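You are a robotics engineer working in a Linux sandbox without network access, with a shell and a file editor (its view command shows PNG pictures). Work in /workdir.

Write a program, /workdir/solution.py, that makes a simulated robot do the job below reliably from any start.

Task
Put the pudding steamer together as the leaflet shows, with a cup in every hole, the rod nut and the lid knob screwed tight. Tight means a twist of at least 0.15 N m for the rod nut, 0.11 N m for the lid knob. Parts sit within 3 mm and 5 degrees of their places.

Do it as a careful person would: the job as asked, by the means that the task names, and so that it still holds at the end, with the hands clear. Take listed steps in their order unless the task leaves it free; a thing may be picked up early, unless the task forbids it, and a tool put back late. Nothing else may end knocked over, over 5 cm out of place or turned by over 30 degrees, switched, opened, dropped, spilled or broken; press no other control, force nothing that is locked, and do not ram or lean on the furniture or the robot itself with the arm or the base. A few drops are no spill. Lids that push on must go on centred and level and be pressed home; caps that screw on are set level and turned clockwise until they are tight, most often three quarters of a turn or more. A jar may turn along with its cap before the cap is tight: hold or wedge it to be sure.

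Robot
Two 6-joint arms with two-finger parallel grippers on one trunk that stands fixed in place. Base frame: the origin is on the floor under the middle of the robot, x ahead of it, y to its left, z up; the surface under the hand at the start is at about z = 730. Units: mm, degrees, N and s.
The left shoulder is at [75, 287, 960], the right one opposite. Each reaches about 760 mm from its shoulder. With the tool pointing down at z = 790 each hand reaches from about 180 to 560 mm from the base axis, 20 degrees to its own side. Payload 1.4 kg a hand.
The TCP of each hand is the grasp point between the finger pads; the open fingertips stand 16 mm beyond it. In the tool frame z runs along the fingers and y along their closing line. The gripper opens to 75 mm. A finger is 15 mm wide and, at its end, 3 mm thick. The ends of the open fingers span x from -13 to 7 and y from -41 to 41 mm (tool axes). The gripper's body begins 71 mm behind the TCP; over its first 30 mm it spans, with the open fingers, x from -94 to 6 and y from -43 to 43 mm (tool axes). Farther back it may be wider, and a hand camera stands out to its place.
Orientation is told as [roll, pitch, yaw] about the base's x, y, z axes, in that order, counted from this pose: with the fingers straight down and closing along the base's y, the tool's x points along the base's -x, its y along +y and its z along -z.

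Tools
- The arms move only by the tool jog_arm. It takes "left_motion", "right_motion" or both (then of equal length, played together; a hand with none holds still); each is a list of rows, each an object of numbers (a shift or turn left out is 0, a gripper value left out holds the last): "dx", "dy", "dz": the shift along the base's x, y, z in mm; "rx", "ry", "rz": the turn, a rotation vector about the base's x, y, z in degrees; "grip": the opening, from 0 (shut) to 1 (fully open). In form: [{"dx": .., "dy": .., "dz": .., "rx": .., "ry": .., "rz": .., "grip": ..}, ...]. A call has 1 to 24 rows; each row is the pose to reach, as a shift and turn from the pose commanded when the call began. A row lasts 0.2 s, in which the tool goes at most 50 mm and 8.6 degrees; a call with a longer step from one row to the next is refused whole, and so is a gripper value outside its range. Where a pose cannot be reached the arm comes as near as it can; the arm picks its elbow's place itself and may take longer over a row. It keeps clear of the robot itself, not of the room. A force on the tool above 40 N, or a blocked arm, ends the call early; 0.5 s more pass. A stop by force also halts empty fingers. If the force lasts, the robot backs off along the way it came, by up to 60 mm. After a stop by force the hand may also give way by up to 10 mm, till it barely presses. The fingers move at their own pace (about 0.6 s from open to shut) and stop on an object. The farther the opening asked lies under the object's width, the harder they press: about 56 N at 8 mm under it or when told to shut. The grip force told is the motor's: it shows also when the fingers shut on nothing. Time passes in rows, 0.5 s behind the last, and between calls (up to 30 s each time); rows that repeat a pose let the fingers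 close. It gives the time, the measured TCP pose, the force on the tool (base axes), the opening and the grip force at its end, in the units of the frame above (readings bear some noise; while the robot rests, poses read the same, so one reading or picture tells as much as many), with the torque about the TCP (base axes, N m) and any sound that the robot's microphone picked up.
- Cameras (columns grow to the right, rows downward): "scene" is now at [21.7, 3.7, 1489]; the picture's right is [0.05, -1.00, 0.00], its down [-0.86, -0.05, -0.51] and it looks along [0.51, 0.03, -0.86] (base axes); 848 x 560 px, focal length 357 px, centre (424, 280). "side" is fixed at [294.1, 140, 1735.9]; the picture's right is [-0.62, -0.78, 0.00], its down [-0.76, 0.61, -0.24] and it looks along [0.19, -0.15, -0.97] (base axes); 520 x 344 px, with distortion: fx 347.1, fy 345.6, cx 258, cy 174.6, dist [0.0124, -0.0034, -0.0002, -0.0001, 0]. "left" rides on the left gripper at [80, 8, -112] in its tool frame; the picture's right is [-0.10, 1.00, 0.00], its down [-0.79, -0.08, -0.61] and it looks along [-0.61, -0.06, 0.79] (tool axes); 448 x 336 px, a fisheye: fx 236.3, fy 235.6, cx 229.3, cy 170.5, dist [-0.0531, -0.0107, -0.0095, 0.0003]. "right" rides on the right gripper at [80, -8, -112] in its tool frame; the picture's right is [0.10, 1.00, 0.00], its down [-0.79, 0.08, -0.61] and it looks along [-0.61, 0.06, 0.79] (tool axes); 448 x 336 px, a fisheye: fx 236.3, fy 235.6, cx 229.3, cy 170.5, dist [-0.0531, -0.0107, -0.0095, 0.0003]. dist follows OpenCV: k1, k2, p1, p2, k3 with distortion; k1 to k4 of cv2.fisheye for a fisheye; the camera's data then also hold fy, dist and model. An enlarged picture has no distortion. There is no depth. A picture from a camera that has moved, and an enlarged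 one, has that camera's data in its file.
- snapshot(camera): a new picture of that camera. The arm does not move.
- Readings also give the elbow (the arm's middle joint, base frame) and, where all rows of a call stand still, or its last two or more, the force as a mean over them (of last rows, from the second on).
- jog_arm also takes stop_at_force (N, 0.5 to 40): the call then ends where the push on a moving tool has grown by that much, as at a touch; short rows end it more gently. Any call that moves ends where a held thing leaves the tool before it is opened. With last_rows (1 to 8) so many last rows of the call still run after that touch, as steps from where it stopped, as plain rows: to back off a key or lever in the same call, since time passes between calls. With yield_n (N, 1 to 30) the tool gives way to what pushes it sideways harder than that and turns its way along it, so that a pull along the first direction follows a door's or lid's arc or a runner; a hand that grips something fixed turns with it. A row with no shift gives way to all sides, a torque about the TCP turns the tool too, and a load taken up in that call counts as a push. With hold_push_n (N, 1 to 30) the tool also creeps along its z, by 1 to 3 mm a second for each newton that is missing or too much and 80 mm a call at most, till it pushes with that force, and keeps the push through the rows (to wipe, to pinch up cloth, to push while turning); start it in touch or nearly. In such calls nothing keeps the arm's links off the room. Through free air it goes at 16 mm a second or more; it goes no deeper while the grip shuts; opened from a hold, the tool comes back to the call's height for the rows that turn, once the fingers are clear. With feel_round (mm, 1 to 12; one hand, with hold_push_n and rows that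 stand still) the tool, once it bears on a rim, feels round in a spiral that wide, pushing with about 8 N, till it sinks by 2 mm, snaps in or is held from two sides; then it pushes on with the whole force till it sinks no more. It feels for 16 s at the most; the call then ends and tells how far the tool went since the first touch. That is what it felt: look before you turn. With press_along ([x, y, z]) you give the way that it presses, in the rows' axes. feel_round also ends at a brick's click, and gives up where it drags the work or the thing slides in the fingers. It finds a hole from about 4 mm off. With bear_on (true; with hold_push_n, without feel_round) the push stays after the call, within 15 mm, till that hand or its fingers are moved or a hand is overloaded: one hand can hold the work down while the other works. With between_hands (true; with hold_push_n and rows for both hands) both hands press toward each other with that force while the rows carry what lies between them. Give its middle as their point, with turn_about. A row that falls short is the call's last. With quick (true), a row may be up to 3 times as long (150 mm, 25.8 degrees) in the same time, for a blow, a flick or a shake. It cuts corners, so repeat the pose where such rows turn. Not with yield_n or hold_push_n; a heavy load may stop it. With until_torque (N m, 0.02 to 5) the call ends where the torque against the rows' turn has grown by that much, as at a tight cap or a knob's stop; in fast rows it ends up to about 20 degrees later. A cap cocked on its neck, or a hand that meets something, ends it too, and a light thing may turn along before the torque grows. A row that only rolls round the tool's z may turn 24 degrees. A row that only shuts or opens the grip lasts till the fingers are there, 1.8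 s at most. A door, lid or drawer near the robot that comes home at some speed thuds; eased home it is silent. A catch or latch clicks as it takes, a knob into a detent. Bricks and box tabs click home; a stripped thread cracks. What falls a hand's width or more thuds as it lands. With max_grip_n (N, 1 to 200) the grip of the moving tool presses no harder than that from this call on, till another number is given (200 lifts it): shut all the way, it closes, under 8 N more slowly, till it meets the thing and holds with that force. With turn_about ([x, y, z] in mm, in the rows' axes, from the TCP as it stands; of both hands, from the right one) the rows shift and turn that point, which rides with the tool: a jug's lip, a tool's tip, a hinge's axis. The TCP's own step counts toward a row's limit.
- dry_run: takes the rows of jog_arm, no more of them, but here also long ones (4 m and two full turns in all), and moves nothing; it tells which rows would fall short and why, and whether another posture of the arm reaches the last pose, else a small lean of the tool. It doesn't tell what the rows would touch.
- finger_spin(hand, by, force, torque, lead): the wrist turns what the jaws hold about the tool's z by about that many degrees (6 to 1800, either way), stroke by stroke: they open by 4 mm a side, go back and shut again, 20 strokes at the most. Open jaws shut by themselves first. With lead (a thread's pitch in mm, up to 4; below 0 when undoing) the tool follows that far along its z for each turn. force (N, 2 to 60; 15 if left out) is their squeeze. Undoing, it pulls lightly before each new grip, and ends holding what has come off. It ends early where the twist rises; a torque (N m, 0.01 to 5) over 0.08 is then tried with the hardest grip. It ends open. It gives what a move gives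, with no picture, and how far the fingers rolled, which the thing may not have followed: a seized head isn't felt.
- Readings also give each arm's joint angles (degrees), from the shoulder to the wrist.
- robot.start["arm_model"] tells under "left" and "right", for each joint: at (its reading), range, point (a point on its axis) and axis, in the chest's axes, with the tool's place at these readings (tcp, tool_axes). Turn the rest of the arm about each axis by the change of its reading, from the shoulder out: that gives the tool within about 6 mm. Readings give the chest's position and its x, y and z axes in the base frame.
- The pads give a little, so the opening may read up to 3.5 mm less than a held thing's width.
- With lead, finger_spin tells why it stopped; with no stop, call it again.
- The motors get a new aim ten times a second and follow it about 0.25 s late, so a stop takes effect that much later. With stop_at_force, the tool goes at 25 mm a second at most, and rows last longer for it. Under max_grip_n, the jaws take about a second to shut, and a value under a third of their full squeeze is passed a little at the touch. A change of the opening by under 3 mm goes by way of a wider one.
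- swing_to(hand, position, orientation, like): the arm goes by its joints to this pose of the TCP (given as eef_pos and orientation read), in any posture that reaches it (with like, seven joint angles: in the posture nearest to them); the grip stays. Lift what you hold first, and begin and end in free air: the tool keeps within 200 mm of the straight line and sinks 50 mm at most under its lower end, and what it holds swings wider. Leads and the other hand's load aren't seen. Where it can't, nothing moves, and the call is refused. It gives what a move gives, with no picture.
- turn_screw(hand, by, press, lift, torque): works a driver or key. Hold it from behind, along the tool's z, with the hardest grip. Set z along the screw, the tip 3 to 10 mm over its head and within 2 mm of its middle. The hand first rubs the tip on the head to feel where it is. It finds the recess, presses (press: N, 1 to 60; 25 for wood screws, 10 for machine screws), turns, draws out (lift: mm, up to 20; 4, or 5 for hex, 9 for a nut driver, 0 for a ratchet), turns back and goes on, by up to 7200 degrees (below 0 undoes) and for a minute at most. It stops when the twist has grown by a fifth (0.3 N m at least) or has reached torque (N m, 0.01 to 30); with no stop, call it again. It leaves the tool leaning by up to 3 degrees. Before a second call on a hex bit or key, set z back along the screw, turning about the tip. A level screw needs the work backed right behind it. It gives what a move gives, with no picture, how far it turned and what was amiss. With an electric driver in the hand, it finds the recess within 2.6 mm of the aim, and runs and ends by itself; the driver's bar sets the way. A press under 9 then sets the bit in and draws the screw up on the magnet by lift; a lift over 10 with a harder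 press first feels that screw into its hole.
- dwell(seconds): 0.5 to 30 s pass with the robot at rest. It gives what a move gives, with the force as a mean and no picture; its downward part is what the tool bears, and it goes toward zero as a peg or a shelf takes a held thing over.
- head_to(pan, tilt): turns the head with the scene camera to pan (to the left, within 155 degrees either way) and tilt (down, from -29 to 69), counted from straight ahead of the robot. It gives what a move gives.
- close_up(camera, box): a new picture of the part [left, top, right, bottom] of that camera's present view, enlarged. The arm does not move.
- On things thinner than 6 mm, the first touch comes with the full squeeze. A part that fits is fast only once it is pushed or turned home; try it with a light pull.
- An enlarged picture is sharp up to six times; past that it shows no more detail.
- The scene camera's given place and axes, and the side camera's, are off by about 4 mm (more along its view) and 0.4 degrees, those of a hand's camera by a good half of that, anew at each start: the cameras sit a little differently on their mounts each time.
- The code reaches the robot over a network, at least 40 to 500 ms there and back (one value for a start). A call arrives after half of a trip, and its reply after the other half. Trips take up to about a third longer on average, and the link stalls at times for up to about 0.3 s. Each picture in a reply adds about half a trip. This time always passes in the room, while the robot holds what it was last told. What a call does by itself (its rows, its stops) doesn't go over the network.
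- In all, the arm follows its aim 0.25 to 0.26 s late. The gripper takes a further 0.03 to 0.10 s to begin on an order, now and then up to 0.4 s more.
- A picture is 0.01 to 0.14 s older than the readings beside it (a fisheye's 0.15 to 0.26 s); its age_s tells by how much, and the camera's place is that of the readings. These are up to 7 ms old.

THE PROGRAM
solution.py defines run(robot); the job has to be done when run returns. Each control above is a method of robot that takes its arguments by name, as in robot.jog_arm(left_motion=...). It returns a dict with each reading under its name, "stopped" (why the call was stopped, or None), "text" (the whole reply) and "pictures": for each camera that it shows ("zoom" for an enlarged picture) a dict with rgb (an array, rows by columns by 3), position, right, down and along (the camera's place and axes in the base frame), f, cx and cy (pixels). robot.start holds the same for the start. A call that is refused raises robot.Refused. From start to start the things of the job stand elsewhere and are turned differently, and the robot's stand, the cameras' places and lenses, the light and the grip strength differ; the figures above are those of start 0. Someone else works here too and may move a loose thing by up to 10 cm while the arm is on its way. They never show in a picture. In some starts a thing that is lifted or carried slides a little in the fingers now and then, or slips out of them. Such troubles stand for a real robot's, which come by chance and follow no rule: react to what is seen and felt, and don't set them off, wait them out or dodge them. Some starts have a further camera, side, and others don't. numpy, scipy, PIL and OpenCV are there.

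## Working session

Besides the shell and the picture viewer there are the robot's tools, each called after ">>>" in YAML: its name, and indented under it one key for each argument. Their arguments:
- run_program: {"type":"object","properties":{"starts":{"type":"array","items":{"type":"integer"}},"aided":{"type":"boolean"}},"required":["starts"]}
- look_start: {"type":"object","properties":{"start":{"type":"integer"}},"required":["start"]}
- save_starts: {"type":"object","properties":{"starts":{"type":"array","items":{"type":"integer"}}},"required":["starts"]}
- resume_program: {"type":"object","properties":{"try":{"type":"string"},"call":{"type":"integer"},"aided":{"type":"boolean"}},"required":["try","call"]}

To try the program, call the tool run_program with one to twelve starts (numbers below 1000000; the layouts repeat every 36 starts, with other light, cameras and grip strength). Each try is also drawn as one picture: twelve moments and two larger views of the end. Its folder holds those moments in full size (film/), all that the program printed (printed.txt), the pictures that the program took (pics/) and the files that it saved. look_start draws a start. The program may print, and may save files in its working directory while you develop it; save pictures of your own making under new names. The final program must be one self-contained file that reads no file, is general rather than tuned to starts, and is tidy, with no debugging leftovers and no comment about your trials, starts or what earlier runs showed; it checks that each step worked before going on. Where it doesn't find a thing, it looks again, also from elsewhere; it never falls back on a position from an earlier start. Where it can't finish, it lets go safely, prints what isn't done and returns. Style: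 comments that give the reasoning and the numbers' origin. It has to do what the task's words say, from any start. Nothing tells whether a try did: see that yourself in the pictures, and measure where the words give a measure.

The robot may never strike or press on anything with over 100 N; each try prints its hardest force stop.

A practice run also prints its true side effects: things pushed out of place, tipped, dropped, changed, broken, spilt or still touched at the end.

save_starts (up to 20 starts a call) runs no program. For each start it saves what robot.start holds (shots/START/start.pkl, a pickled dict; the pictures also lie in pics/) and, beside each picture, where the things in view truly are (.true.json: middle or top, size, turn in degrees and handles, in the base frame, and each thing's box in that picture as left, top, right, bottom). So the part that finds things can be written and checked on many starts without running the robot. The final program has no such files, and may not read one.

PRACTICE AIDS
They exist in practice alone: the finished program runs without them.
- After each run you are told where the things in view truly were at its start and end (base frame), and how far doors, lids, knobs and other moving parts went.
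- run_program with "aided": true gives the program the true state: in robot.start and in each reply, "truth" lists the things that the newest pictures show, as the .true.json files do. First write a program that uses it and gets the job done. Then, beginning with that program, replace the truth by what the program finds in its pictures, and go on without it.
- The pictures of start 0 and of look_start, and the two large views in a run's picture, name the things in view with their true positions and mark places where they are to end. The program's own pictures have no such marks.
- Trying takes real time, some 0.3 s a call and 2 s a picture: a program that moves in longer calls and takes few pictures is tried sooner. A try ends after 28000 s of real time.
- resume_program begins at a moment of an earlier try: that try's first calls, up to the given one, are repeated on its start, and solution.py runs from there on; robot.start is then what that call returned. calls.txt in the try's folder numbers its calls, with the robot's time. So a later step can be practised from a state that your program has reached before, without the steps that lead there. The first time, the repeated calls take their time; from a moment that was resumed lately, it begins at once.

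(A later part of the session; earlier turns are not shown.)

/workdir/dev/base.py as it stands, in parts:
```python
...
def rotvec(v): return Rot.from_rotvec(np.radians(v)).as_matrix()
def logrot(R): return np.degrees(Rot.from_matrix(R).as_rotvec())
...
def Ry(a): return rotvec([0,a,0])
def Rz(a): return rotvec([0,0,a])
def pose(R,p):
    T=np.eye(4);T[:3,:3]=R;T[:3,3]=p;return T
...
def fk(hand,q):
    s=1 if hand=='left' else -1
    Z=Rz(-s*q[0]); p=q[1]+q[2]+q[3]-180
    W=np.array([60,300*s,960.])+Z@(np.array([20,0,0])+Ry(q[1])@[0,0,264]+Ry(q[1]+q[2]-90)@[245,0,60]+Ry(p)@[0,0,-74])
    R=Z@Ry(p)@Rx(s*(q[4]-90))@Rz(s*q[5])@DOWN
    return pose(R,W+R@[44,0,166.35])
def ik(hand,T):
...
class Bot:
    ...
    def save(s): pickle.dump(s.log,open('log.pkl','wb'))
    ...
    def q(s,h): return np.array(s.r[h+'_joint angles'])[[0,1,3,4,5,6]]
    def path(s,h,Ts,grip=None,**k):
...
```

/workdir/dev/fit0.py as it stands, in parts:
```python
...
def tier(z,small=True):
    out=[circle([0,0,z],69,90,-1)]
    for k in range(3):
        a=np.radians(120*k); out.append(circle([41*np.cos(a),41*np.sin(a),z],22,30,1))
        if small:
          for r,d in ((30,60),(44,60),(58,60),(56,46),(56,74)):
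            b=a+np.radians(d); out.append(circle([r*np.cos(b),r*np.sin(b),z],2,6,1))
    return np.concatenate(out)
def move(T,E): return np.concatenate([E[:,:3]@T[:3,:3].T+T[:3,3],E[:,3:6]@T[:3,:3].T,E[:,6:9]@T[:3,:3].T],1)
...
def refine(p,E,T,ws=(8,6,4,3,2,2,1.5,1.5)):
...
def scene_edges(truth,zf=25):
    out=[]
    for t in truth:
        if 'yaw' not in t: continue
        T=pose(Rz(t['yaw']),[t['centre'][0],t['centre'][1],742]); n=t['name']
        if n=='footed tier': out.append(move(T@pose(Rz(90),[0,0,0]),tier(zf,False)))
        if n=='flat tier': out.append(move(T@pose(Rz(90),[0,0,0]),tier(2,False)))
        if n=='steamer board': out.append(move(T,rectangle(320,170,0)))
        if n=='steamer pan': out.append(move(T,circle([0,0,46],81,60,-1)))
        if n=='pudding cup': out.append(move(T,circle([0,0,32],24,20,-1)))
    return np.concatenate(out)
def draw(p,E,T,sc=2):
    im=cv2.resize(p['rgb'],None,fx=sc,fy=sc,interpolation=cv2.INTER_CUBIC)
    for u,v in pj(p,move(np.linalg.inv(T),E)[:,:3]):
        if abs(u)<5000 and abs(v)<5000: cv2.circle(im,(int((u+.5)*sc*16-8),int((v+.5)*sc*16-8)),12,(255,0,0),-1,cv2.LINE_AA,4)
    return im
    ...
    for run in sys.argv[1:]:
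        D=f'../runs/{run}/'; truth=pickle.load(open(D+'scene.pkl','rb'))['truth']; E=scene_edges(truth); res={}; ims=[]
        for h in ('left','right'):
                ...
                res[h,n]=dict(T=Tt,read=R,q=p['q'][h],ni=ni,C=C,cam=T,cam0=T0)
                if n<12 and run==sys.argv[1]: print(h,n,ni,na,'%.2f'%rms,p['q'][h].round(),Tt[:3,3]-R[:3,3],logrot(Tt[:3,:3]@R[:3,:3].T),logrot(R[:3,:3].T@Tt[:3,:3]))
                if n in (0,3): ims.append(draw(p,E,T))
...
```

View /tmp/m.png

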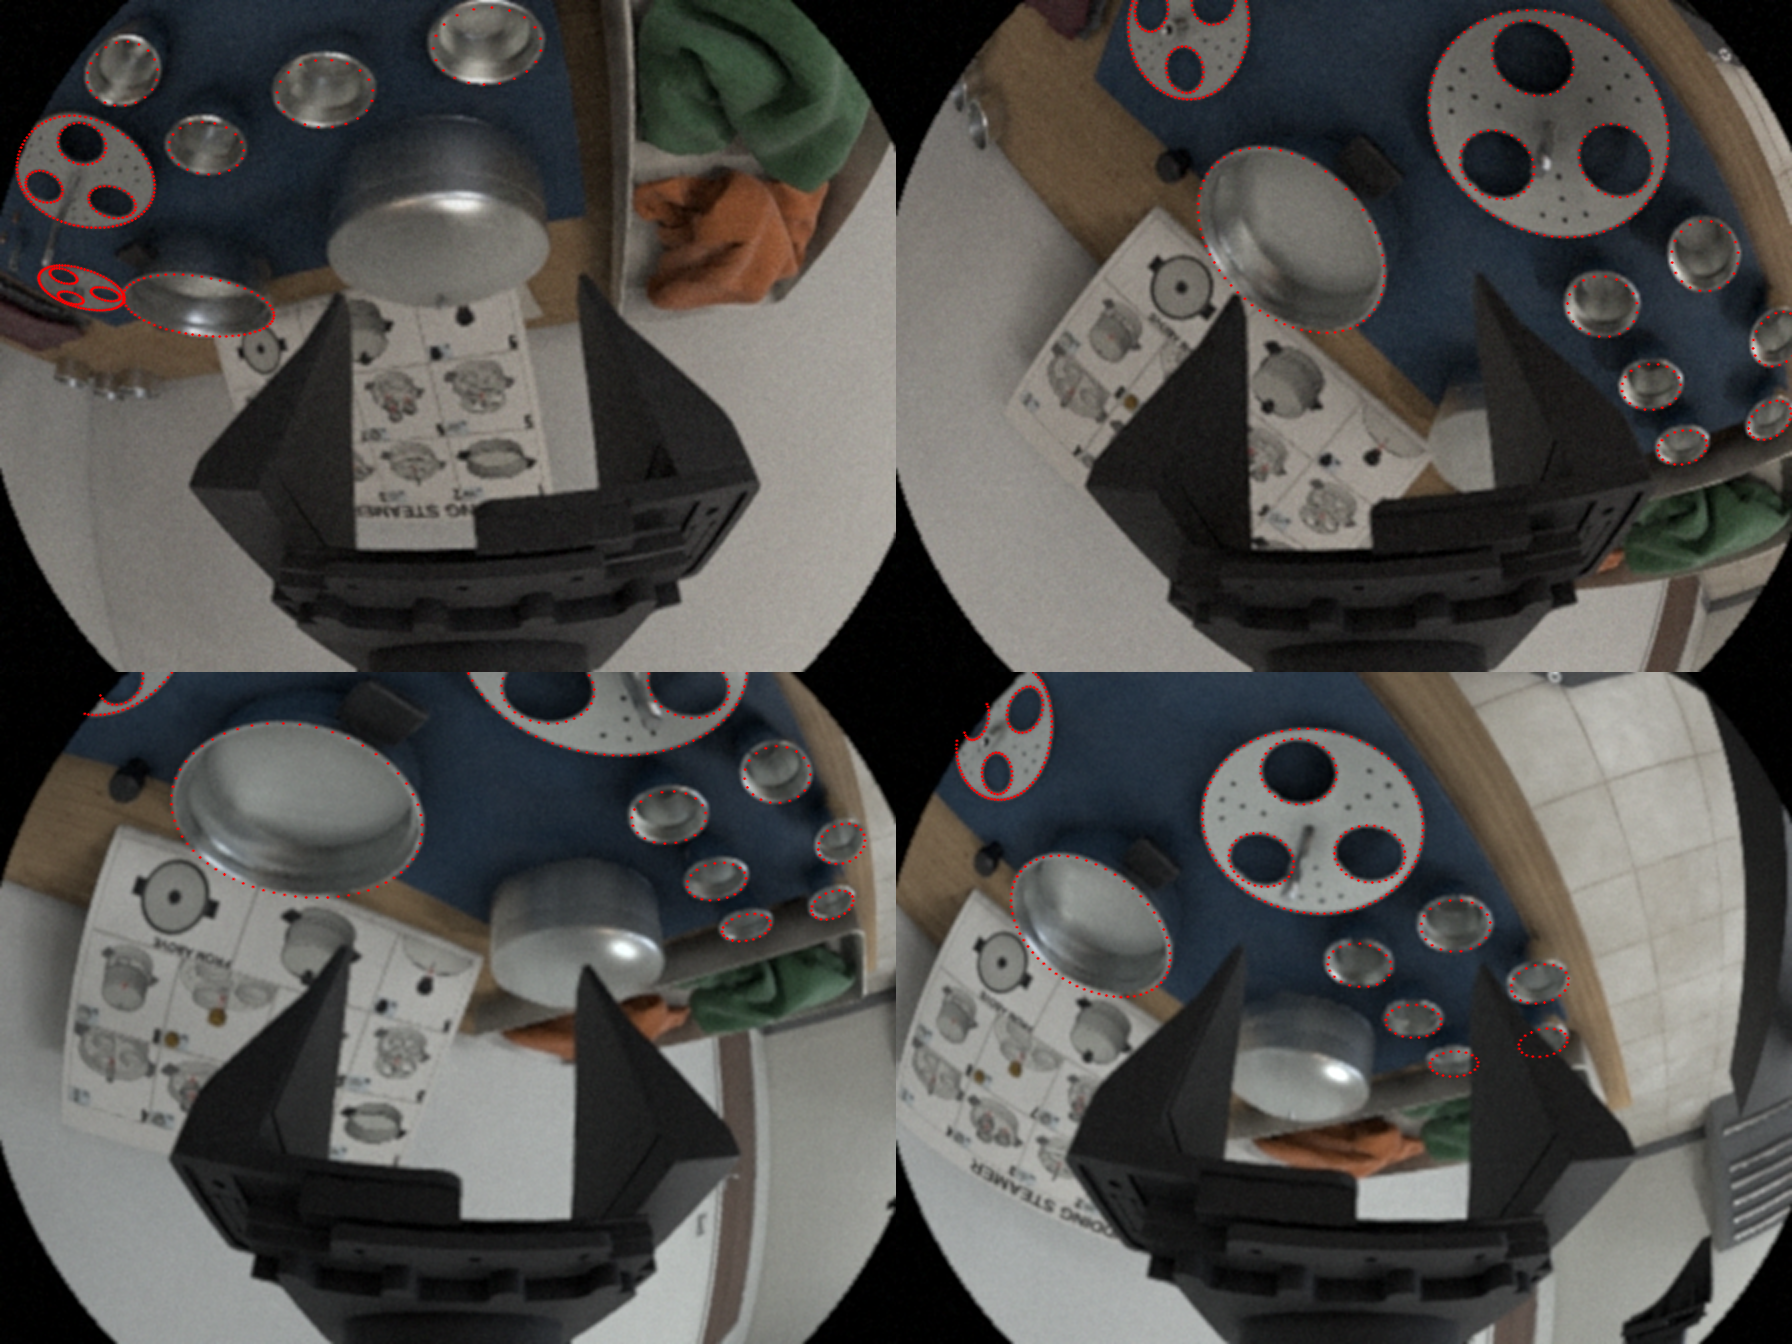

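```bash
cd /workdir/dev; sed -i "s/truth=pickle.load(open(D+'scene.pkl','rb'))\['truth'\]; E=scene_edges(truth)/truth=pickle.load(open(D+'scene.pkl','rb'))['truth']+[dict(name='steamer board',centre=[515,-20,741],yaw=-90)]; E=scene_edges(truth)/; s/circle(\[0,0,32\],24,20,-1)/circle([0,0,32],24.5,20,-1)/; s/if n<12 and run==sys.argv\[1\]/if 0/" fit0.py; python3 fit0.py 004_start6 004_start0; cat > err0.py <<'EOF'
from base import *
from scipy.optimize import least_squares
def levers(h,q):
    # horizontal lever arms of the hand about J2,J3,J4 and about J5, J6
    s=1 if h=='left' else -1; p=q[1]+q[2]+q[3]-180
    T=fk(h,q); Z=Rz(-s*q[0]); B=np.array([60,300*s,960.])
    P2=B+Z@[20,0,0]; P3=P2+Z@Ry(q[1])@[0,0,264]; P4=P3+Z@Ry(q[1]+q[2]-90)@[245,0,60]; W=P4+Z@Ry(p)@[0,0,-74]
    G=W+T[:3,:3]@[5,0,70]; ay=Z@[0,1,0]; g=np.array([0,0,-1.])
    m=[(1.0,(P2+P3)/2,1),(0.9,(P3+P4)/2,2),(.45,(P4+W)/2,3),(1.0,G,5)]
    ax=[None,(P2,ay),(P3,ay),(P4,ay),(W,s*Z@Ry(p)@[1,0,0]),(W,-s*T[:3,2])]
    t=np.zeros(6)
    for j in range(1,6):
        for mm,c,k in m:
            if k>=j: t[j]+=mm*9.81e-3*np.cross(c-ax[j][0],g)@ax[j][1]
    return t
def model(h,q,x,use):
    dq=np.zeros(6);k=0
    B=np.eye(4);Tl=np.eye(4)
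    if 'off' in use: dq+=x[k:k+6];k+=6
    if 'grav' in use: dq[1:]+=x[k:k+5]*levers(h,q)[1:];k+=5
    if 'play' in use: dq[1:]+=x[k:k+5]*np.tanh(levers(h,q)[1:]/.05);k+=5
    if 'gain' in use: dq+=x[k:k+6]*(q-[25,25,90,50,90,0])/57;k+=6
    if 'toolp' in use: Tl[:3,3]=x[k:k+3];k+=3
    if 'toolr' in use: Tl[:3,:3]=rotvec(x[k:k+3]);k+=3
    if 'base' in use:
        c=np.array([450,0,850]);R=rotvec(x[k+3:k+6]);B=pose(R,c-R@c+x[k:k+3]);k+=6
    return B@fk(h,q+dq)@Tl,k
if __name__=='__main__':
  for run in ('004_start6','004_start0'):
    res=pickle.load(open(f'../runs/{run}/res.pkl','rb'))
    for h in ('left','right'):
        D=[v for (hh,n),v in res.items() if hh==h and v['ni']>200]
        for use in (['off','toolp'],['off','toolp','toolr'],['off','toolp','toolr','base'],['off','grav','toolp','toolr'],['off','grav','toolp','toolr','base'],['off','grav','gain','toolp','toolr','base']):
            n=model(h,D[0]['q'],np.zeros(50),use)[1]
            def f(x):
                out=[]
                for d in D:
                    T=model(h,ik(h,d['read']),x,use)[0]; out.append(np.r_[T[:3,3]-d['T'][:3,3],3*logrot(T[:3,:3]@d['T'][:3,:3].T)])
                return np.r_[np.ravel(out),x*.05]
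            s=least_squares(f,np.zeros(n),loss='soft_l1'); r=s.fun[:-n].reshape(-1,6)/[1,1,1,3,3,3]
            print(run,h,len(D),'+'.join(use),np.median(abs(r),0)*1.48,'\n     ',s.x.round(1))
EOF
python3 err0.py
```

```text
004_start6 left 32 off+toolp [3.22 2.44 2.99 0.54 0.59 0.27] 
      [-0.3  0.2  0.4  0.4  1.   1.  -0.4 -0.8  1.7]
004_start6 left 32 off+toolp+toolr [3.14 2.23 3.06 0.44 0.52 0.29] 
      [-0.2  0.2  0.3  0.5  1.3  0.9 -0.5 -1.   1.8  0.3 -0.1 -0.1]
004_start6 left 32 off+toolp+toolr+base [2.99 1.35 2.41 0.38 0.5  0.23] 
      [ -0.5  -0.2  -0.1   1.9   0.8   1.   -0.1  -0.6  -6.1   0.3  -0.1  -0.4   5.7  -4.1 -11.2   0.2  -0.8  -0.5]
004_start6 left 32 off+grav+toolp+toolr [3.22 2.01 2.71 0.44 0.56 0.27] 
      [-0.2  0.7 -3.5  0.6  1.3  0.9 -0.   0.7 -0.3 -0.8  8.2 -0.3 -1.1  1.1  0.3 -0.1 -0.1]
004_start6 left 32 off+grav+toolp+toolr+base [2.88 1.33 2.54 0.36 0.54 0.21] 
      [ -0.5  -0.7   0.7   2.1   0.8   0.9   0.   -0.2   0.3   0.5  11.7   0.   -0.6  -5.1   0.3  -0.1  -0.5   6.3  -4.5 -10.8   0.2  -0.9  -0.4]
004_start6 left 32 off+grav+gain+toolp+toolr+base [1.98 1.26 1.87 0.38 0.58 0.16] 
      [-0.4  2.7  3.8 -2.   0.8  0.5 -0.3 -0.  -0.3 -7.9  2.2 -0.3 -0.7 -2.3 -0.9 -5.7 -0.2 -0.9  0.3 -8.1  0.3 -0.4 -0.8  6.8 -5.1  5.2  0.2 -0.8 -0.3]
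004_start6 right 34 off+toolp [2.41 4.13 3.56 0.32 0.5  0.27] 
      [-0.3  1.2 -1.2  2.2  0.1 -4.2  0.7  1.6 -1.4]
004_start6 right 34 off+toolp+toolr [2.41 4.11 3.61 0.34 0.49 0.26] 
      [-0.3  1.1 -1.2  2.1  0.1 -2.1  0.8 -0.1 -1.4 -0.   0.  -2.1]
004_start6 right 34 off+toolp+toolr+base [1.63 1.8  1.35 0.21 0.57 0.29] 
      [-1.   0.5 -0.5  3.4 -0.8 -2.4  1.3 -0.5 -8.7 -0.  -0.3 -2.  10.3  7.2 -6.7 -0.3 -1.2  0.2]
004_start6 right 34 off+grav+toolp+toolr [2.07 3.87 2.53 0.34 0.48 0.22] 
      [-0.3  2.3 -3.9  2.3  0.1 -2.1 -0.1  0.5  0.2 -2.  10.7  0.8 -0.  -1.5 -0.1 -0.2 -2.1]
004_start6 right 34 off+grav+toolp+toolr+base [1.12 1.19 1.41 0.23 0.6  0.28] 
      [ -1.1  -1.6   0.8   4.5  -0.9  -2.5   0.1  -0.3   0.9   0.3   8.5   0.8  -0.5  -6.7   0.1  -0.3  -2.1  13.    8.8 -12.1  -0.3  -1.3   0.2]
004_start6 right 34 off+grav+gain+toolp+toolr+base [1.2  1.28 1.13 0.21 0.52 0.33] 
      [-1.1  3.7 -3.5  3.3 -0.9 -2.5 -0.5  0.7 -0.1 -5.3  0.9 -0.3  3.  -0.5 -0.4 -4.2 -0.1  0.2 -0.6 -4.   0.  -0.4 -2.1 11.   7.8 -1.6 -0.3 -1.3  0.2]
004_start0 left 32 off+toolp [2.8  1.48 1.95 0.33 0.44 0.24] 
      [ 0.7 -0.8  2.  -2.9  1.8  2.1  1.3 -0.9 -4. ]
004_start0 left 32 off+toolp+toolr [2.7  1.55 2.11 0.26 0.43 0.24] 
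      [ 0.8 -0.6  1.7 -2.5  1.9  1.6  1.2 -1.4 -3.8  0.  -0.4 -0.5]
004_start0 left 32 off+toolp+toolr+base [2.45 1.   1.85 0.26 0.32 0.21] 
      [ 0.5  0.4 -0.2 -1.   1.4  1.6  0.9 -1.6 -3.1  0.1 -0.3 -0.3 -1.6  1.1  0.3 -0.  -1.   0.1]
004_start0 left 32 off+grav+toolp+toolr [2.61 1.74 1.29 0.26 0.42 0.28] 
      [ 0.8 -1.4  1.9 -2.3  2.   1.6  0.1 -0.  -0.   0.1  3.7  0.9 -1.5 -2.3  0.1 -0.3 -0.5]
004_start0 left 32 off+grav+toolp+toolr+base [2.39 1.15 1.99 0.26 0.36 0.2 ] 
      [ 0.5 -0.   1.5 -0.8  1.3  1.5  0.  -0.4  0.5  0.1  7.1  1.  -1.5 -2.7  0.  -0.3 -0.4 -1.1  0.8 -1.  -0.  -1.1  0.1]
004_start0 left 32 off+grav+gain+toolp+toolr+base [1.63 1.11 1.41 0.28 0.39 0.21] 
      [ 0.6 -0.4  5.2 -3.9  1.5  1.4  0.1 -0.6  0.7 -3.9  5.6 -0.2 -2.6 -1.5 -0.1 -2.7 -0.   0.5 -1.1 -4.8  0.1 -0.4 -0.5 -1.   0.6  9.7 -0.1 -0.9  0.2]
004_start0 right 32 off+toolp [0.95 1.52 1.84 0.24 0.46 0.29] 
      [ 0.5 -0.6  1.7 -2.   1.4  2.3 -0.  -1.5 -2.5]
004_start0 right 32 off+toolp+toolr [1.12 1.44 1.82 0.26 0.44 0.32] 
      [ 0.6 -0.4  1.5 -1.7  1.5  1.  -0.1 -0.5 -2.5 -0.1 -0.3  1.4]
004_start0 right 32 off+toolp+toolr+base [0.81 1.03 0.9  0.21 0.27 0.33] 
      [ 0.1  1.2 -0.5  0.   0.6  0.7 -0.5 -0.8 -3.5 -0.1 -0.2  1.4 -0.2 -0.1  1.8 -0.  -1.6 -0.1]
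004_start0 right 32 off+grav+toolp+toolr [1.2  1.42 1.6  0.25 0.46 0.27] 
      [ 0.6 -1.3  1.9 -1.4  1.5  1.   0.1 -0.1  0.2  0.8  9.  -0.1 -0.5  0.  -0.2 -0.2  1.4]
004_start0 right 32 off+grav+toolp+toolr+base [1.09 0.67 0.78 0.13 0.3  0.34] 
      [ 0.1 -0.1 -0.3  0.5  0.6  0.7  0.1 -0.1  0.6  0.7  3.1 -0.7 -0.8 -1.3 -0.1 -0.1  1.4  0.9  0.7 -0.2 -0.  -1.7 -0.1]
004_start0 right 32 off+grav+gain+toolp+toolr+base [0.96 0.61 0.75 0.11 0.21 0.26] 
      [ 0.1 -0.6 -0.5  1.2  0.6  0.7  0.1 -0.1 -0.2 -0.4 -3.6 -0.2 -0.6 -0.4 -1.1 -0.8 -0.1 -0.9 -0.8 -2.5 -0.2 -0.1  1.3  0.6  0.4 -3.7 -0.1 -1.6 -0.1]
```

```bash
cd /workdir/dev; cat > err1.py <<'EOF'
from base import *
from scipy.optimize import least_squares
for run in ('004_start6','004_start0'):
    res=pickle.load(open(f'../runs/{run}/res.pkl','rb'))
    for h in ('left','right'):
        K=[n for n in range(1,36) if res[h,n]['ni']>260]
        D=[res[h,n] for n in K]
        E=np.array([np.r_[d['T'][:3,3]-d['read'][:3,3],logrot(d['T'][:3,:3]@d['read'][:3,:3].T)] for d in D])
        P=np.array([d['read'][:3,3] for d in D]); R=np.array([d['read'][:3,:3].ravel() for d in D]); Q=np.array([d['q'] for d in D])
        S=np.array([np.sign(res[h,n]['q']-res[h,n-1]['q']) for n in K])
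        W=np.array([d['read'][:3,3]-d['read'][:3,:3]@[44,0,166] for d in D])
        print(run,h,len(D),'mean',E.mean(0),'sd',E.std(0),'noise',np.median([np.sqrt(np.diag(d['C'])) for d in D],0))
        for name,X in (('P',P),('W',W),('Q',Q),('P+z+x',np.c_[P,R[:,[2,5,0,3]]]),('Q+cs',np.c_[Q[:,:5],np.cos(np.radians(Q[:,5])),np.sin(np.radians(Q[:,5]))]),('P+S',np.c_[P,S]),('P+z+x+S',np.c_[P,R[:,[2,5,0,3]],S])):
            X=np.c_[np.ones(len(X)),X-X.mean(0)]; H=X@np.linalg.pinv(X); r=(E-H@E)/(1-np.diag(H))[:,None]
            print('   %-9s loo'%name,np.sqrt((r**2).mean(0)))
        if run=='004_start6' and h=='right':
            o=np.argsort(Q[:,1]+Q[:,2]+Q[:,3])
            for i in o: print(K[i],P[i].round(),Q[i].round(),E[i].round(1),S[i].astype(int))
EOF
python3 err1.py
```

```text
004_start6 left 29 mean [ 0.55  4.48 -5.36  0.99  0.51  1.48] sd [3.25 2.72 2.52 0.5  0.55 0.25] noise [0.29 0.3  0.2  0.05 0.04 0.04]
   P         loo [2.22 1.99 2.05 0.38 0.58 0.25]
   W         loo [2.6  1.86 2.15 0.4  0.54 0.24]
   Q         loo [2.47 1.61 2.05 0.46 0.55 0.24]
   P+z+x     loo [2.21 1.69 2.12 0.39 0.51 0.27]
   Q+cs      loo [2.31 1.66 2.32 0.45 0.54 0.28]
   P+S       loo [3.2  9.14 6.32 2.63 1.   2.43]
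   P+z+x+S   loo [3.06 2.14 2.59 0.41 0.67 0.34]
004_start6 right 30 mean [-1.65 -4.54 -2.59 -2.14  1.36  3.62] sd [3.97 4.1  4.58 0.9  0.91 0.33] noise [0.31 0.36 0.17 0.06 0.05 0.03]
   P         loo [4.17 2.24 4.98 0.94 1.   0.36]
   W         loo [3.67 2.21 5.1  0.83 1.03 0.35]
   Q         loo [2.97 1.97 3.71 0.53 0.85 0.34]
   P+z+x     loo [3.3  2.13 4.02 0.41 0.83 0.34]
   Q+cs      loo [3.27 2.23 3.81 0.52 0.89 0.34]
   P+S       loo [4.68 2.29 6.17 1.12 0.84 0.41]
   P+z+x+S   loo [3.02 2.83 5.07 0.45 0.89 0.38]
10 [ 452. -145.  918.] [ 21.  13. 108.  24.  92.  12.] [-4.6 -4.1 -5.1 -3.2  1.3  3.2] [-1  1 -1 -1 -1 -1]
28 [ 406. -242.  957.] [ 17.  -2. 117.  32. 103. -13.] [-2.3 -1.2 -4.3 -2.9  2.8  3. ] [ 1 -1  1 -1  1 -1]
33 [374.  49. 941.] [44. 19. 97. 31. 93. 64.] [ -1.4 -10.2 -10.2  -3.6  -0.2   3.5] [ 1 -1  1 -1  1  1]
8 [ 520. -207.  916.] [ 12.  24.  94.  30.  84. -29.] [-4.6 -4.  -3.2 -2.3  1.   3.4] [-1  1 -1 -1 -1  1]
4 [ 369. -190.  909.] [ 18.  -4. 127.  25.  89.  10.] [-4.5 -1.1 -5.1 -2.9  1.4  3.1] [-1 -1  1 -1 -1  1]
22 [ 366. -120.  943.] [ 23.   1. 116.  32.  79.  16.] [-2.7 -3.3 -6.2 -2.7  0.5  3.4] [-1 -1  1 -1 -1  1]
23 [327. -41. 909.] [ 38.   5. 120.  30.  90.  76.] [ 0.8 -7.8 -4.2 -3.2  1.1  4.1] [ 1  1  1 -1  1  1]
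18 [ 354. -234.  900.] [ 14.  -4. 128.  31.  94.   9.] [-3.9  1.3 -4.8 -2.   1.9  3.4] [-1 -1  1 -1  1 -1]
13 [519. -78. 921.] [27. 44. 58. 54. 94. -1.] [-2.3 -6.4 -2.3 -2.6  1.6  3.7] [-1  1 -1  1  1 -1]
20 [ 394. -249.  906.] [  6.   5. 117.  35.  80. -18.] [-3.4  1.3 -0.9 -1.9  1.9  3.2] [ 1 -1  1 -1 -1 -1]
12 [330.  -8. 958.] [41. 16. 93. 48. 80. 22.] [  1.7 -10.   -6.3  -2.5  -0.3   2.9] [ 1 -1  1 -1 -1 -1]
29 [ 360. -203.  913.] [ 12.  -2. 123.  37.  91.  51.] [-6.3  1.7 -1.2 -2.2  1.9  3.7] [-1  1  1  1 -1  1]
6 [351. -80. 921.] [ 39.  12. 104.  43.  93.  -8.] [ 1.  -7.8 -3.7 -2.8  0.8  3.3] [ 1  1 -1  1  1 -1]
5 [357. -96. 917.] [ 26.   4. 118.  38.  87.  84.] [-3.3 -4.5 -6.4 -2.4  0.6  3.5] [ 1  1 -1  1 -1  1]
9 [365. -92. 916.] [ 29.   8. 113.  39.  93.  75.] [-1.2 -4.3 -3.1 -2.6  2.1  3.8] [ 1 -1  1  1  1  1]
30 [469.  22. 936.] [37. 57. 30. 74. 90. 16.] [ -8.7 -16.1 -19.   -4.1   3.1   3.9] [ 1  1 -1  1 -1 -1]
27 [ 431. -161.  911.] [ 12.  17. 104.  42.  83.  65.] [-6.6  0.1  0.1 -1.4  1.2  4. ] [-1 -1  1 -1 -1  1]
16 [332. -66. 899.] [ 37.  15. 106.  42.  87.  19.] [ 1.8 -8.  -1.7 -2.5  1.4  3.5] [ 1 -1  1 -1  1 -1]
3 [364. -20. 924.] [44. 27. 83. 54. 91. -8.] [ 5.  -9.7 -2.1 -2.8  1.4  3.8] [ 1 -1  1 -1 -1  1]
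15 [ 451. -196.  934.] [ 6. 21. 92. 51. 80. 52.] [-6.9 -0.1  0.8 -0.9  1.1  4. ] [-1 -1  1 -1 -1  1]
25 [ 584. -174.  918.] [ 18.  59.  32.  75.  92. -69.] [ 2.  -5.1 -2.7 -1.   3.1  3.7] [-1  1 -1 -1  1 -1]
31 [ 441. -220.  917.] [ 3. 21. 95. 50. 80. 44.] [-5.9  0.3  1.3 -0.9  0.7  3.9] [-1 -1  1 -1 -1  1]
35 [ 371. -132.  928.] [ 34.  12. 103.  52.  90. -57.] [ 1.9 -8.5  1.8 -1.5  1.6  4.1] [-1 -1  1 -1 -1 -1]
26 [348. -76. 929.] [37. 19. 93. 55. 88. -1.] [ 9.6 -2.8  6.3 -1.  -0.8  3.5] [ 1 -1  1 -1 -1  1]
34 [ 333. -107.  948.] [ 38.  12.  98.  59. 100.  20.] [-1.3 -4.5 -3.7 -2.4  1.5  3.6] [-1 -1  1  1  1 -1]
24 [419. -44. 942.] [34. 43. 53. 76. 86. -3.] [-1.2 -7.6  0.7 -1.5  0.9  4. ] [-1  1 -1  1 -1 -1]
2 [ 387. -123.  945.] [ 32.  27.  79.  69.  95. -15.] [ 3.5 -4.7  2.5 -1.8  2.9  4. ] [-1 -1  1  1  1 -1]
11 [430. -54. 959.] [27. 39. 58. 81. 88. 86.] [-3.3 -4.5 -0.1 -1.   0.9  3.8] [ 1  1 -1  1 -1  1]
19 [ 479. -236.  889.] [ 5. 45. 63. 70. 86. 17.] [-4.9  0.2  3.6 -0.1  1.2  3.7] [-1  1 -1  1 -1  1]
14 [386. -64. 922.] [37. 40. 64. 75. 94.  6.] [ 2.6 -5.1  1.3 -1.7  2.1  3.9] [ 1 -1  1  1  1  1]
004_start0 left 30 mean [-1.36 -1.51  0.48 -0.07 -1.99  1.8 ] sd [2.36 1.89 2.12 0.46 0.46 0.23] noise [0.29 0.31 0.21 0.05 0.04 0.04]
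   P         loo [2.02 1.97 2.13 0.44 0.53 0.25]
   W         loo [2.16 1.81 2.2  0.35 0.5  0.24]
   Q         loo [1.86 1.38 2.09 0.29 0.45 0.25]
   P+z+x     loo [1.8  1.32 1.97 0.3  0.45 0.27]
   Q+cs      loo [1.9  1.34 2.1  0.29 0.47 0.26]
   P+S       loo [5.86 2.62 3.71 0.41 3.53 2.93]
   P+z+x+S   loo [2.17 1.96 2.77 0.39 1.77 1.99]
004_start0 right 28 mean [-1.43 -0.29 -1.22 -0.07 -1.15 -2.04] sd [1.19 1.27 1.94 0.36 0.5  0.26] noise [0.3  0.35 0.18 0.06 0.05 0.03]
   P         loo [1.18 1.23 1.61 0.42 0.53 0.25]
   W         loo [1.23 1.37 1.84 0.42 0.52 0.27]
   Q         loo [1.25 1.08 1.76 0.28 0.34 0.29]
   P+z+x     loo [1.28 1.12 1.4  0.26 0.32 0.27]
   Q+cs      loo [1.33 1.11 1.54 0.26 0.32 0.27]
   P+S       loo [1.49 1.23 1.86 0.47 0.54 0.36]
   P+z+x+S   loo [1.17 1.06 1.78 0.34 0.43 0.31]
```

```bash
cd /workdir/dev; cat > fit1.py <<'EOF'
from fit0 import *
from err0 import model
from scipy.optimize import least_squares
import sys
rng=np.random.default_rng(0)
for run in sys.argv[1:]:
    D=f'../runs/{run}/'; truth=pickle.load(open(D+'scene.pkl','rb'))['truth']+[dict(name='steamer board',centre=[515,-20,741],yaw=-90)]
    E=scene_edges(truth); res=pickle.load(open(D+'res.pkl','rb'))
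    for h in ('left','right'):
        DD=[v for (hh,n),v in res.items() if hh==h and v['ni']>200]; use=['off','grav','toolp','toolr','base']; n=model(h,DD[0]['q'],np.zeros(50),use)[1]
        def f(x):
            out=[]
            for d in DD:
                T=model(h,ik(h,d['read']),x,use)[0]; out.append(np.r_[T[:3,3]-d['T'][:3,3],3*logrot(T[:3,:3]@d['T'][:3,:3].T)])
            return np.r_[np.ravel(out),x*.1]
        x=least_squares(f,np.zeros(n),loss='cauchy').x
        for n in range(36):
            d=res[h,n]; p=pickle.load(open(D+f'{h}{n:02d}.pkl','rb')); M=np.linalg.inv(d['read'])@d['cam0']
            T0=model(h,ik(h,d['read']),x,use)[0]@M
            c=[refine(p,E,T0@pose(rotvec(rng.normal(0,.5,3)*(i>0)),rng.normal(0,2,3)*(i>0)),ws=(5,4,3,2,2,1.5,1.5,1.5,1.5)) for i in range(6)]+[refine(p,E,d['cam'],ws=(1.5,1.5))]
            T,ni,na,rms,C=max(c,key=lambda c:c[1]/c[2]); print(f'{ni-d["ni"]:+d}',end=' ')
            d.update(T=T@np.linalg.inv(M),ni=ni,C=C,cam=T)
        print()
    pickle.dump(res,open(D+'res.pkl','wb'))
EOF
python3 fit1.py 004_start6 004_start0; python3 err1.py | grep -v '^[0-9]* \['; python3 err0.py | grep -A1 'grav+toolp+toolr+base'
```

```text
+5 +1 -6 +0 +4 +3 +0 -3 +2 -1 +6 +0 -1 +25 +1 +1 +2 +1 +2 -4 +2 +2 +4 +4 +4 +14 +6 +3 +1 -7 +6 +2 +6 +1 +2 +0 
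-1 +5 +4 +15 +4 -1 +3 -1 +9 +2 +2 +1 -6 +0 +1 -3 +1 -1 +3 +4 -1 -2 +2 +4 +1 +0 +1 +0 +2 +3 +3 +1 +3 -2 +2 +11 
+2 +1 +1 +0 +5 +0 +13 -4 +1 +2 +6 +0 +4 +6 -2 +0 -1 +3 +2 +2 +2 +1 +5 +3 +1 +2 +1 -1 +7 +3 +0 +3 +13 +5 +19 -4 
+5 +3 +4 -1 +0 +0 +2 -2 +0 +0 +1 -2 +3 +3 +1 +1 -1 +1 +1 +2 +1 +2 -3 +1 -3 +0 +1 +1 +3 +2 +1 -1 +1 +1 -2 +5 
004_start6 left 29 mean [ 0.5   4.45 -5.51  0.98  0.5   1.48] sd [3.28 2.74 2.46 0.5  0.55 0.24] noise [0.29 0.3  0.2  0.05 0.04 0.04]
   P         loo [2.26 2.   1.89 0.37 0.58 0.25]
   W         loo [2.64 1.87 1.97 0.39 0.54 0.23]
   Q         loo [2.54 1.68 1.76 0.45 0.54 0.24]
   P+z+x     loo [2.24 1.77 1.89 0.37 0.5  0.26]
   Q+cs      loo [2.35 1.75 2.05 0.43 0.53 0.27]
   P+S       loo [3.2  8.02 6.27 2.63 0.75 2.43]
   P+z+x+S   loo [2.76 2.02 2.32 0.39 0.63 0.32]
004_start6 right 30 mean [-1.62 -4.35 -2.65 -2.19  1.37  3.62] sd [3.83 4.03 4.54 0.9  0.92 0.33] noise [0.31 0.36 0.17 0.06 0.05 0.03]
   P         loo [4.12 1.99 4.93 0.95 0.95 0.36]
   W         loo [3.66 2.1  5.04 0.82 1.02 0.35]
   Q         loo [3.13 1.68 3.74 0.56 0.84 0.33]
   P+z+x     loo [3.54 1.85 4.02 0.51 0.8  0.34]
   Q+cs      loo [3.44 1.79 3.86 0.62 0.87 0.34]
   P+S       loo [4.59 1.96 6.1  1.12 0.82 0.4 ]
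   P+z+x+S   loo [3.13 2.34 5.07 0.58 0.89 0.38]
004_start0 left 30 mean [-1.43 -1.4   0.7  -0.06 -1.97  1.81] sd [2.24 1.9  2.03 0.45 0.47 0.23] noise [0.29 0.3  0.22 0.05 0.04 0.04]
   P         loo [1.97 1.96 1.89 0.4  0.53 0.24]
   W         loo [2.08 1.79 2.   0.3  0.5  0.24]
   Q         loo [1.89 1.32 1.71 0.25 0.44 0.25]
   P+z+x     loo [1.81 1.32 1.61 0.26 0.44 0.27]
   Q+cs      loo [1.94 1.3  1.75 0.25 0.46 0.26]
   P+S       loo [5.68 2.58 4.15 0.36 3.7  2.93]
   P+z+x+S   loo [2.22 1.48 2.32 0.35 1.76 1.99]
004_start0 right 28 mean [-1.45 -0.32 -1.23 -0.07 -1.15 -2.05] sd [1.18 1.27 1.91 0.36 0.49 0.26] noise [0.31 0.34 0.18 0.06 0.05 0.03]
   P         loo [1.18 1.23 1.56 0.43 0.53 0.25]
   W         loo [1.23 1.37 1.8  0.42 0.51 0.26]
   Q         loo [1.26 1.07 1.69 0.27 0.32 0.28]
   P+z+x     loo [1.3  1.12 1.37 0.26 0.31 0.26]
   Q+cs      loo [1.34 1.1  1.49 0.26 0.31 0.26]
   P+S       loo [1.46 1.26 1.75 0.47 0.52 0.36]
   P+z+x+S   loo [1.15 1.11 1.7  0.34 0.4  0.31]
004_start6 left 32 off+grav+toolp+toolr+base [3.71 1.69 2.42 0.36 0.54 0.21] 
      [-0.4 -0.7 -0.   2.1  0.8  0.8  0.  -0.   0.3  0.8 10.8 -0.2 -0.3 -3.9  0.3 -0.  -0.6  6.1 -4.4 -9.3  0.1 -1.  -0.4]
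--
004_start6 right 35 off+grav+toolp+toolr+base [1.3  1.36 1.16 0.26 0.61 0.26] 
      [-1.  -1.5  0.3  4.3 -0.7 -2.5  0.1 -0.2  1.1  1.1  7.6  0.8 -0.5 -4.1 -0.1 -0.2 -2.  12.9  8.8 -7.8 -0.2 -1.5  0.2]
--
004_start0 left 32 off+grav+toolp+toolr+base [2.23 1.24 1.47 0.27 0.4  0.18] 
      [ 0.4 -0.   2.1 -0.9  1.2  1.5  0.  -0.5  0.6  0.2  4.6  1.  -1.4 -2.5  0.  -0.2 -0.4 -1.3  1.  -1.2  0.1 -1.1  0. ]
--
004_start0 right 32 off+grav+toolp+toolr+base [1.09 0.75 0.75 0.14 0.31 0.34] 
      [ 0.1 -0.1 -0.3  0.5  0.6  0.7  0.1 -0.1  0.6  0.7  3.2 -0.7 -0.8 -1.4 -0.2 -0.1  1.3  0.8  0.7 -0.4 -0.  -1.6 -0.1]
```

```bash
cd /workdir/dev; cat > err2.py <<'EOF'
from fit0 import *
import os
run='004_start6'; D=f'../runs/{run}/'
log=pickle.load(open(D+'log.pkl','rb')); res=pickle.load(open(D+'res.pkl','rb'))
h='left'; k=0
Et=move(pose(np.eye(3),[423,-10,742]),tier(25))
for i,l in enumerate(log):
    if l['name']=='snapshot' and l['args']['camera']==h:
        d=res[h,k]; a=log[i-1]; s=''
        T0=pose(np.array([l['pics'][h][c] for c in('right','down','along')]).T,l['pics'][h]['position'])
        mv=(np.linalg.inv(d['read'])@T0)[:3,3]
        if os.path.exists(D+f'{h}{k:02d}z.pkl'):
            p=pickle.load(open(D+f'{h}{k:02d}z.pkl','rb'))
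            T,ni,na,rms,C=refine(p,Et,d['cam'],ws=(12,8,6,4,3,2,2,2))
            M=np.linalg.inv(d['read'])@d['cam0']; Tt=T@np.linalg.inv(M)
            s=f'zoom-snap {(Tt[:3,3]-d["T"][:3,3]).round(1)} {logrot(Tt[:3,:3]@d["T"][:3,:3].T).round(1)} {ni}/{na} {rms:.2f} read moved {(p["position"]-l["pics"][h]["position"]).round(1)}'
        dq=ik(h,d['T'])
        print(k,mv.round(1),'dq',(dq-d['q']).round(1) if dq is not None else None,np.sign(d['q']-res[h,max(k-1,0)]['q']).astype(int),s, 'left_eef_pos' in l['r'])
        k+=1
        if k>24: break
EOF
python3 err2.py
```

```text
0 [  79.     7.3 -111.1] dq [ 0.  -0.5  0.7  0.6  1.3  1.4] [0 0 0 0 0 0]  False
1 [  78.3    7.6 -111.4] dq [-0.3 -0.7  1.8 -1.   0.8  1.2] [ 1  1 -1  1 -1 -1] zoom-snap [ 4.6 -1.8  1.3] [ 0.4  1.  -0.6] 163/270 0.34 read moved [0.  0.1 0. ] False
2 [  78.4    7.4 -111.5] dq [-0.7  0.1  1.3 -0.6  0.6  0.6] [ 1  1 -1  1  1  1] zoom-snap [-2.1 -3.   2.6] [0.7 0.3 0.6] 177/270 0.31 read moved [-0.3 -0.3  0.6] False
3 [  79.9    6.8 -111.2] dq [ 0.2 -0.2  1.5 -0.4  1.5  1. ] [-1 -1  1 -1  1  1]  False
4 [  78.9    8.7 -112.1] dq [-0.7  2.7 -3.3  2.2  0.6  0.7] [ 1 -1  1  1  1 -1] zoom-snap [-3.4  2.7 -2.6] [-0.2 -0.7 -1. ] 120/270 0.29 read moved [-0.3 -1.1 -0.5] False
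5 [  79.3    7.  -111.8] dq [ 0.3 -2.   4.7 -2.2  1.7  1.3] [-1  1 -1  1 -1  1]  False
6 [  79.3    7.4 -111.2] dq [ 0.9  1.3  0.6 -1.5  1.6  1.8] [-1 -1  1 -1 -1 -1] zoom-snap [-3.3  2.7  4.6] [-0.   0.9  0.2] 221/270 0.37 read moved [0. 0. 0.] False
7 [  78.5    8.2 -111.5] dq [-1.1  0.3  1.2 -0.6 -0.   0.3] [ 1  1 -1  1  1 -1]  False
8 [  78.3    7.6 -111.5] dq [-0.1  0.3  0.4  0.7  1.5  1. ] [-1  1 -1  1 -1 -1]  False
9 [  79.     7.9 -111.1] dq [-0.7  1.8 -0.2 -0.2 -0.1  0.4] [-1 -1  1 -1 -1  1] zoom-snap [-5.2 -1.4  3.7] [ 0.5 -0.2  0.8] 190/270 0.34 read moved [ 0.   0.  -0.1] False
10 [  78.4    7.4 -111.1] dq [-1.2  2.   0.2 -1.4 -0.1  0.3] [1 1 1 1 1 1] zoom-snap [-7.5  0.3  5.9] [0.9 0.1 0.7] 173/270 0.33 read moved [0.1 0.1 0. ] False
11 [  79.     8.8 -112.2] dq [ 0.1 -1.4  3.  -1.3  0.8  1.4] [-1  1 -1  1 -1 -1] zoom-snap [ 5.  -2.3  0.1] [ 0.3  0.9 -0.2] 233/270 0.36 read moved [ 0.  -0.3 -0.1] False
12 [  78.4    7.4 -111.4] dq [-0.1  0.6  0.7 -0.5  1.9  1.3] [ 1 -1  1 -1 -1  1] zoom-snap [-1.5 -0.6  3.5] [0.1 0.9 0.4] 167/270 0.32 read moved [0. 0. 0.] False
13 [  80.5    7.1 -111.5] dq [  1.9  -8.7  16.8 -10.7   4.4   1.4] [-1  1 -1 -1  1  1]  False
14 [  78.8    7.7 -111.4] dq [-0.1 -0.1  0.3  0.4  1.1  1.1] [ 1  1 -1  1 -1 -1] zoom-snap [ 1.3 -1.3 -1.2] [0.5 0.7 0.1] 229/270 0.35 read moved [0.  0.  0.1] False
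15 [  78.7    7.8 -111. ] dq [ 0.3 -0.1  0.6  0.3  1.1  1.5] [-1 -1  1 -1  1 -1] zoom-snap [0.2 1.3 0.8] [ 0.4  0.5 -0.1] 104/270 0.35 read moved [ 0.  -0.1 -0.1] False
16 [  78.9    7.4 -110.8] dq [-0.8  1.  -0.6  1.2  0.7  1. ] [ 1 -1  1 -1 -1  1] zoom-snap [-2.  -1.5 -0.5] [ 0.3 -0.4  0.2] 183/270 0.30 read moved [0.1 0.  0. ] False
17 [  80.1    6.9 -111.5] dq [ 0.4 -1.   1.6 -0.2  1.4  1.3] [-1  1 -1  1  1  1]  False
18 [  78.6    6.9 -111.4] dq [-0.6  2.4 -1.5  0.7 -0.1  0.7] [-1 -1  1 -1  1 -1] zoom-snap [-3.5 -1.8  3.6] [ 0.7 -0.5 -0.1] 221/270 0.36 read moved [0. 0. 0.] False
19 [  78.5    8.2 -111.7] dq [-0.1  0.   0.7  0.3  1.1  1.6] [ 1  1 -1 -1  1 -1] zoom-snap [4.5 0.  0. ] [ 0.2  0.5 -0.9] 132/270 0.31 read moved [-0.1  0.   0.1] False
20 [  79.1    8.9 -111.5] dq [ 0.2  0.5 -1.   1.8  1.5  1. ] [-1  1 -1 -1 -1  1]  False
21 [  78.5    7.2 -111. ] dq [ 0.4 -0.1  1.1 -0.4  1.1  1.5] [-1 -1  1  1  1  1] zoom-snap [2.2 0.2 0.5] [ 0.   1.  -0.1] 226/270 0.42 read moved [ 0.1  0.  -0.1] False
22 [  78.5    7.1 -110.7] dq [-0.2  0.3  0.7 -0.2  1.3  1.3] [ 1  1 -1  1  1  1] zoom-snap [-0.3 -0.   1.1] [0.2 0.5 0.3] 175/270 0.27 read moved [0.3 0.4 0.3] False
23 [  79.4    7.  -111.5] dq [ 0.6  1.3  0.2 -0.8  1.1  1.6] [-1 -1  1 -1 -1  1] zoom-snap [2.3 2.2 5.4] [ 0.4  0.7 -0.6] 213/270 0.39 read moved [0. 0. 0.] False
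24 [  78.3    7.6 -111.2] dq [-1.9  1.   0.8 -0.5 -0.2 -0.8] [ 1  1 -1  1 -1  1] zoom-snap [-6.4 -5.4  4.7] [ 1.1 -0.2  1. ] 168/270 0.31 read moved [0.  0.1 0. ] False
```

```bash
cd /workdir/dev; cat > err3.py <<'EOF'
from fit0 import *
from PIL import Image
run='004_start6'; D=f'../runs/{run}/'
res=pickle.load(open(D+'res.pkl','rb'))
truth=pickle.load(open(D+'scene.pkl','rb'))['truth']+[dict(name='steamer board',centre=[515,-20,741],yaw=-90)]
E=scene_edges(truth)
Et=move(pose(np.eye(3),[423,-10,742]),tier(25))
p=pickle.load(open(D+'left10.pkl','rb')); a=draw(p,E,res['left',10]['cam'],2.5)
p=pickle.load(open(D+'left10z.pkl','rb')); b=draw(p,Et,res['left',10]['cam'],840/448)
Image.fromarray(np.hstack([a,b])).save('/tmp/m.png')
EOF
python3 err3.py
```

```text
(no output)
```

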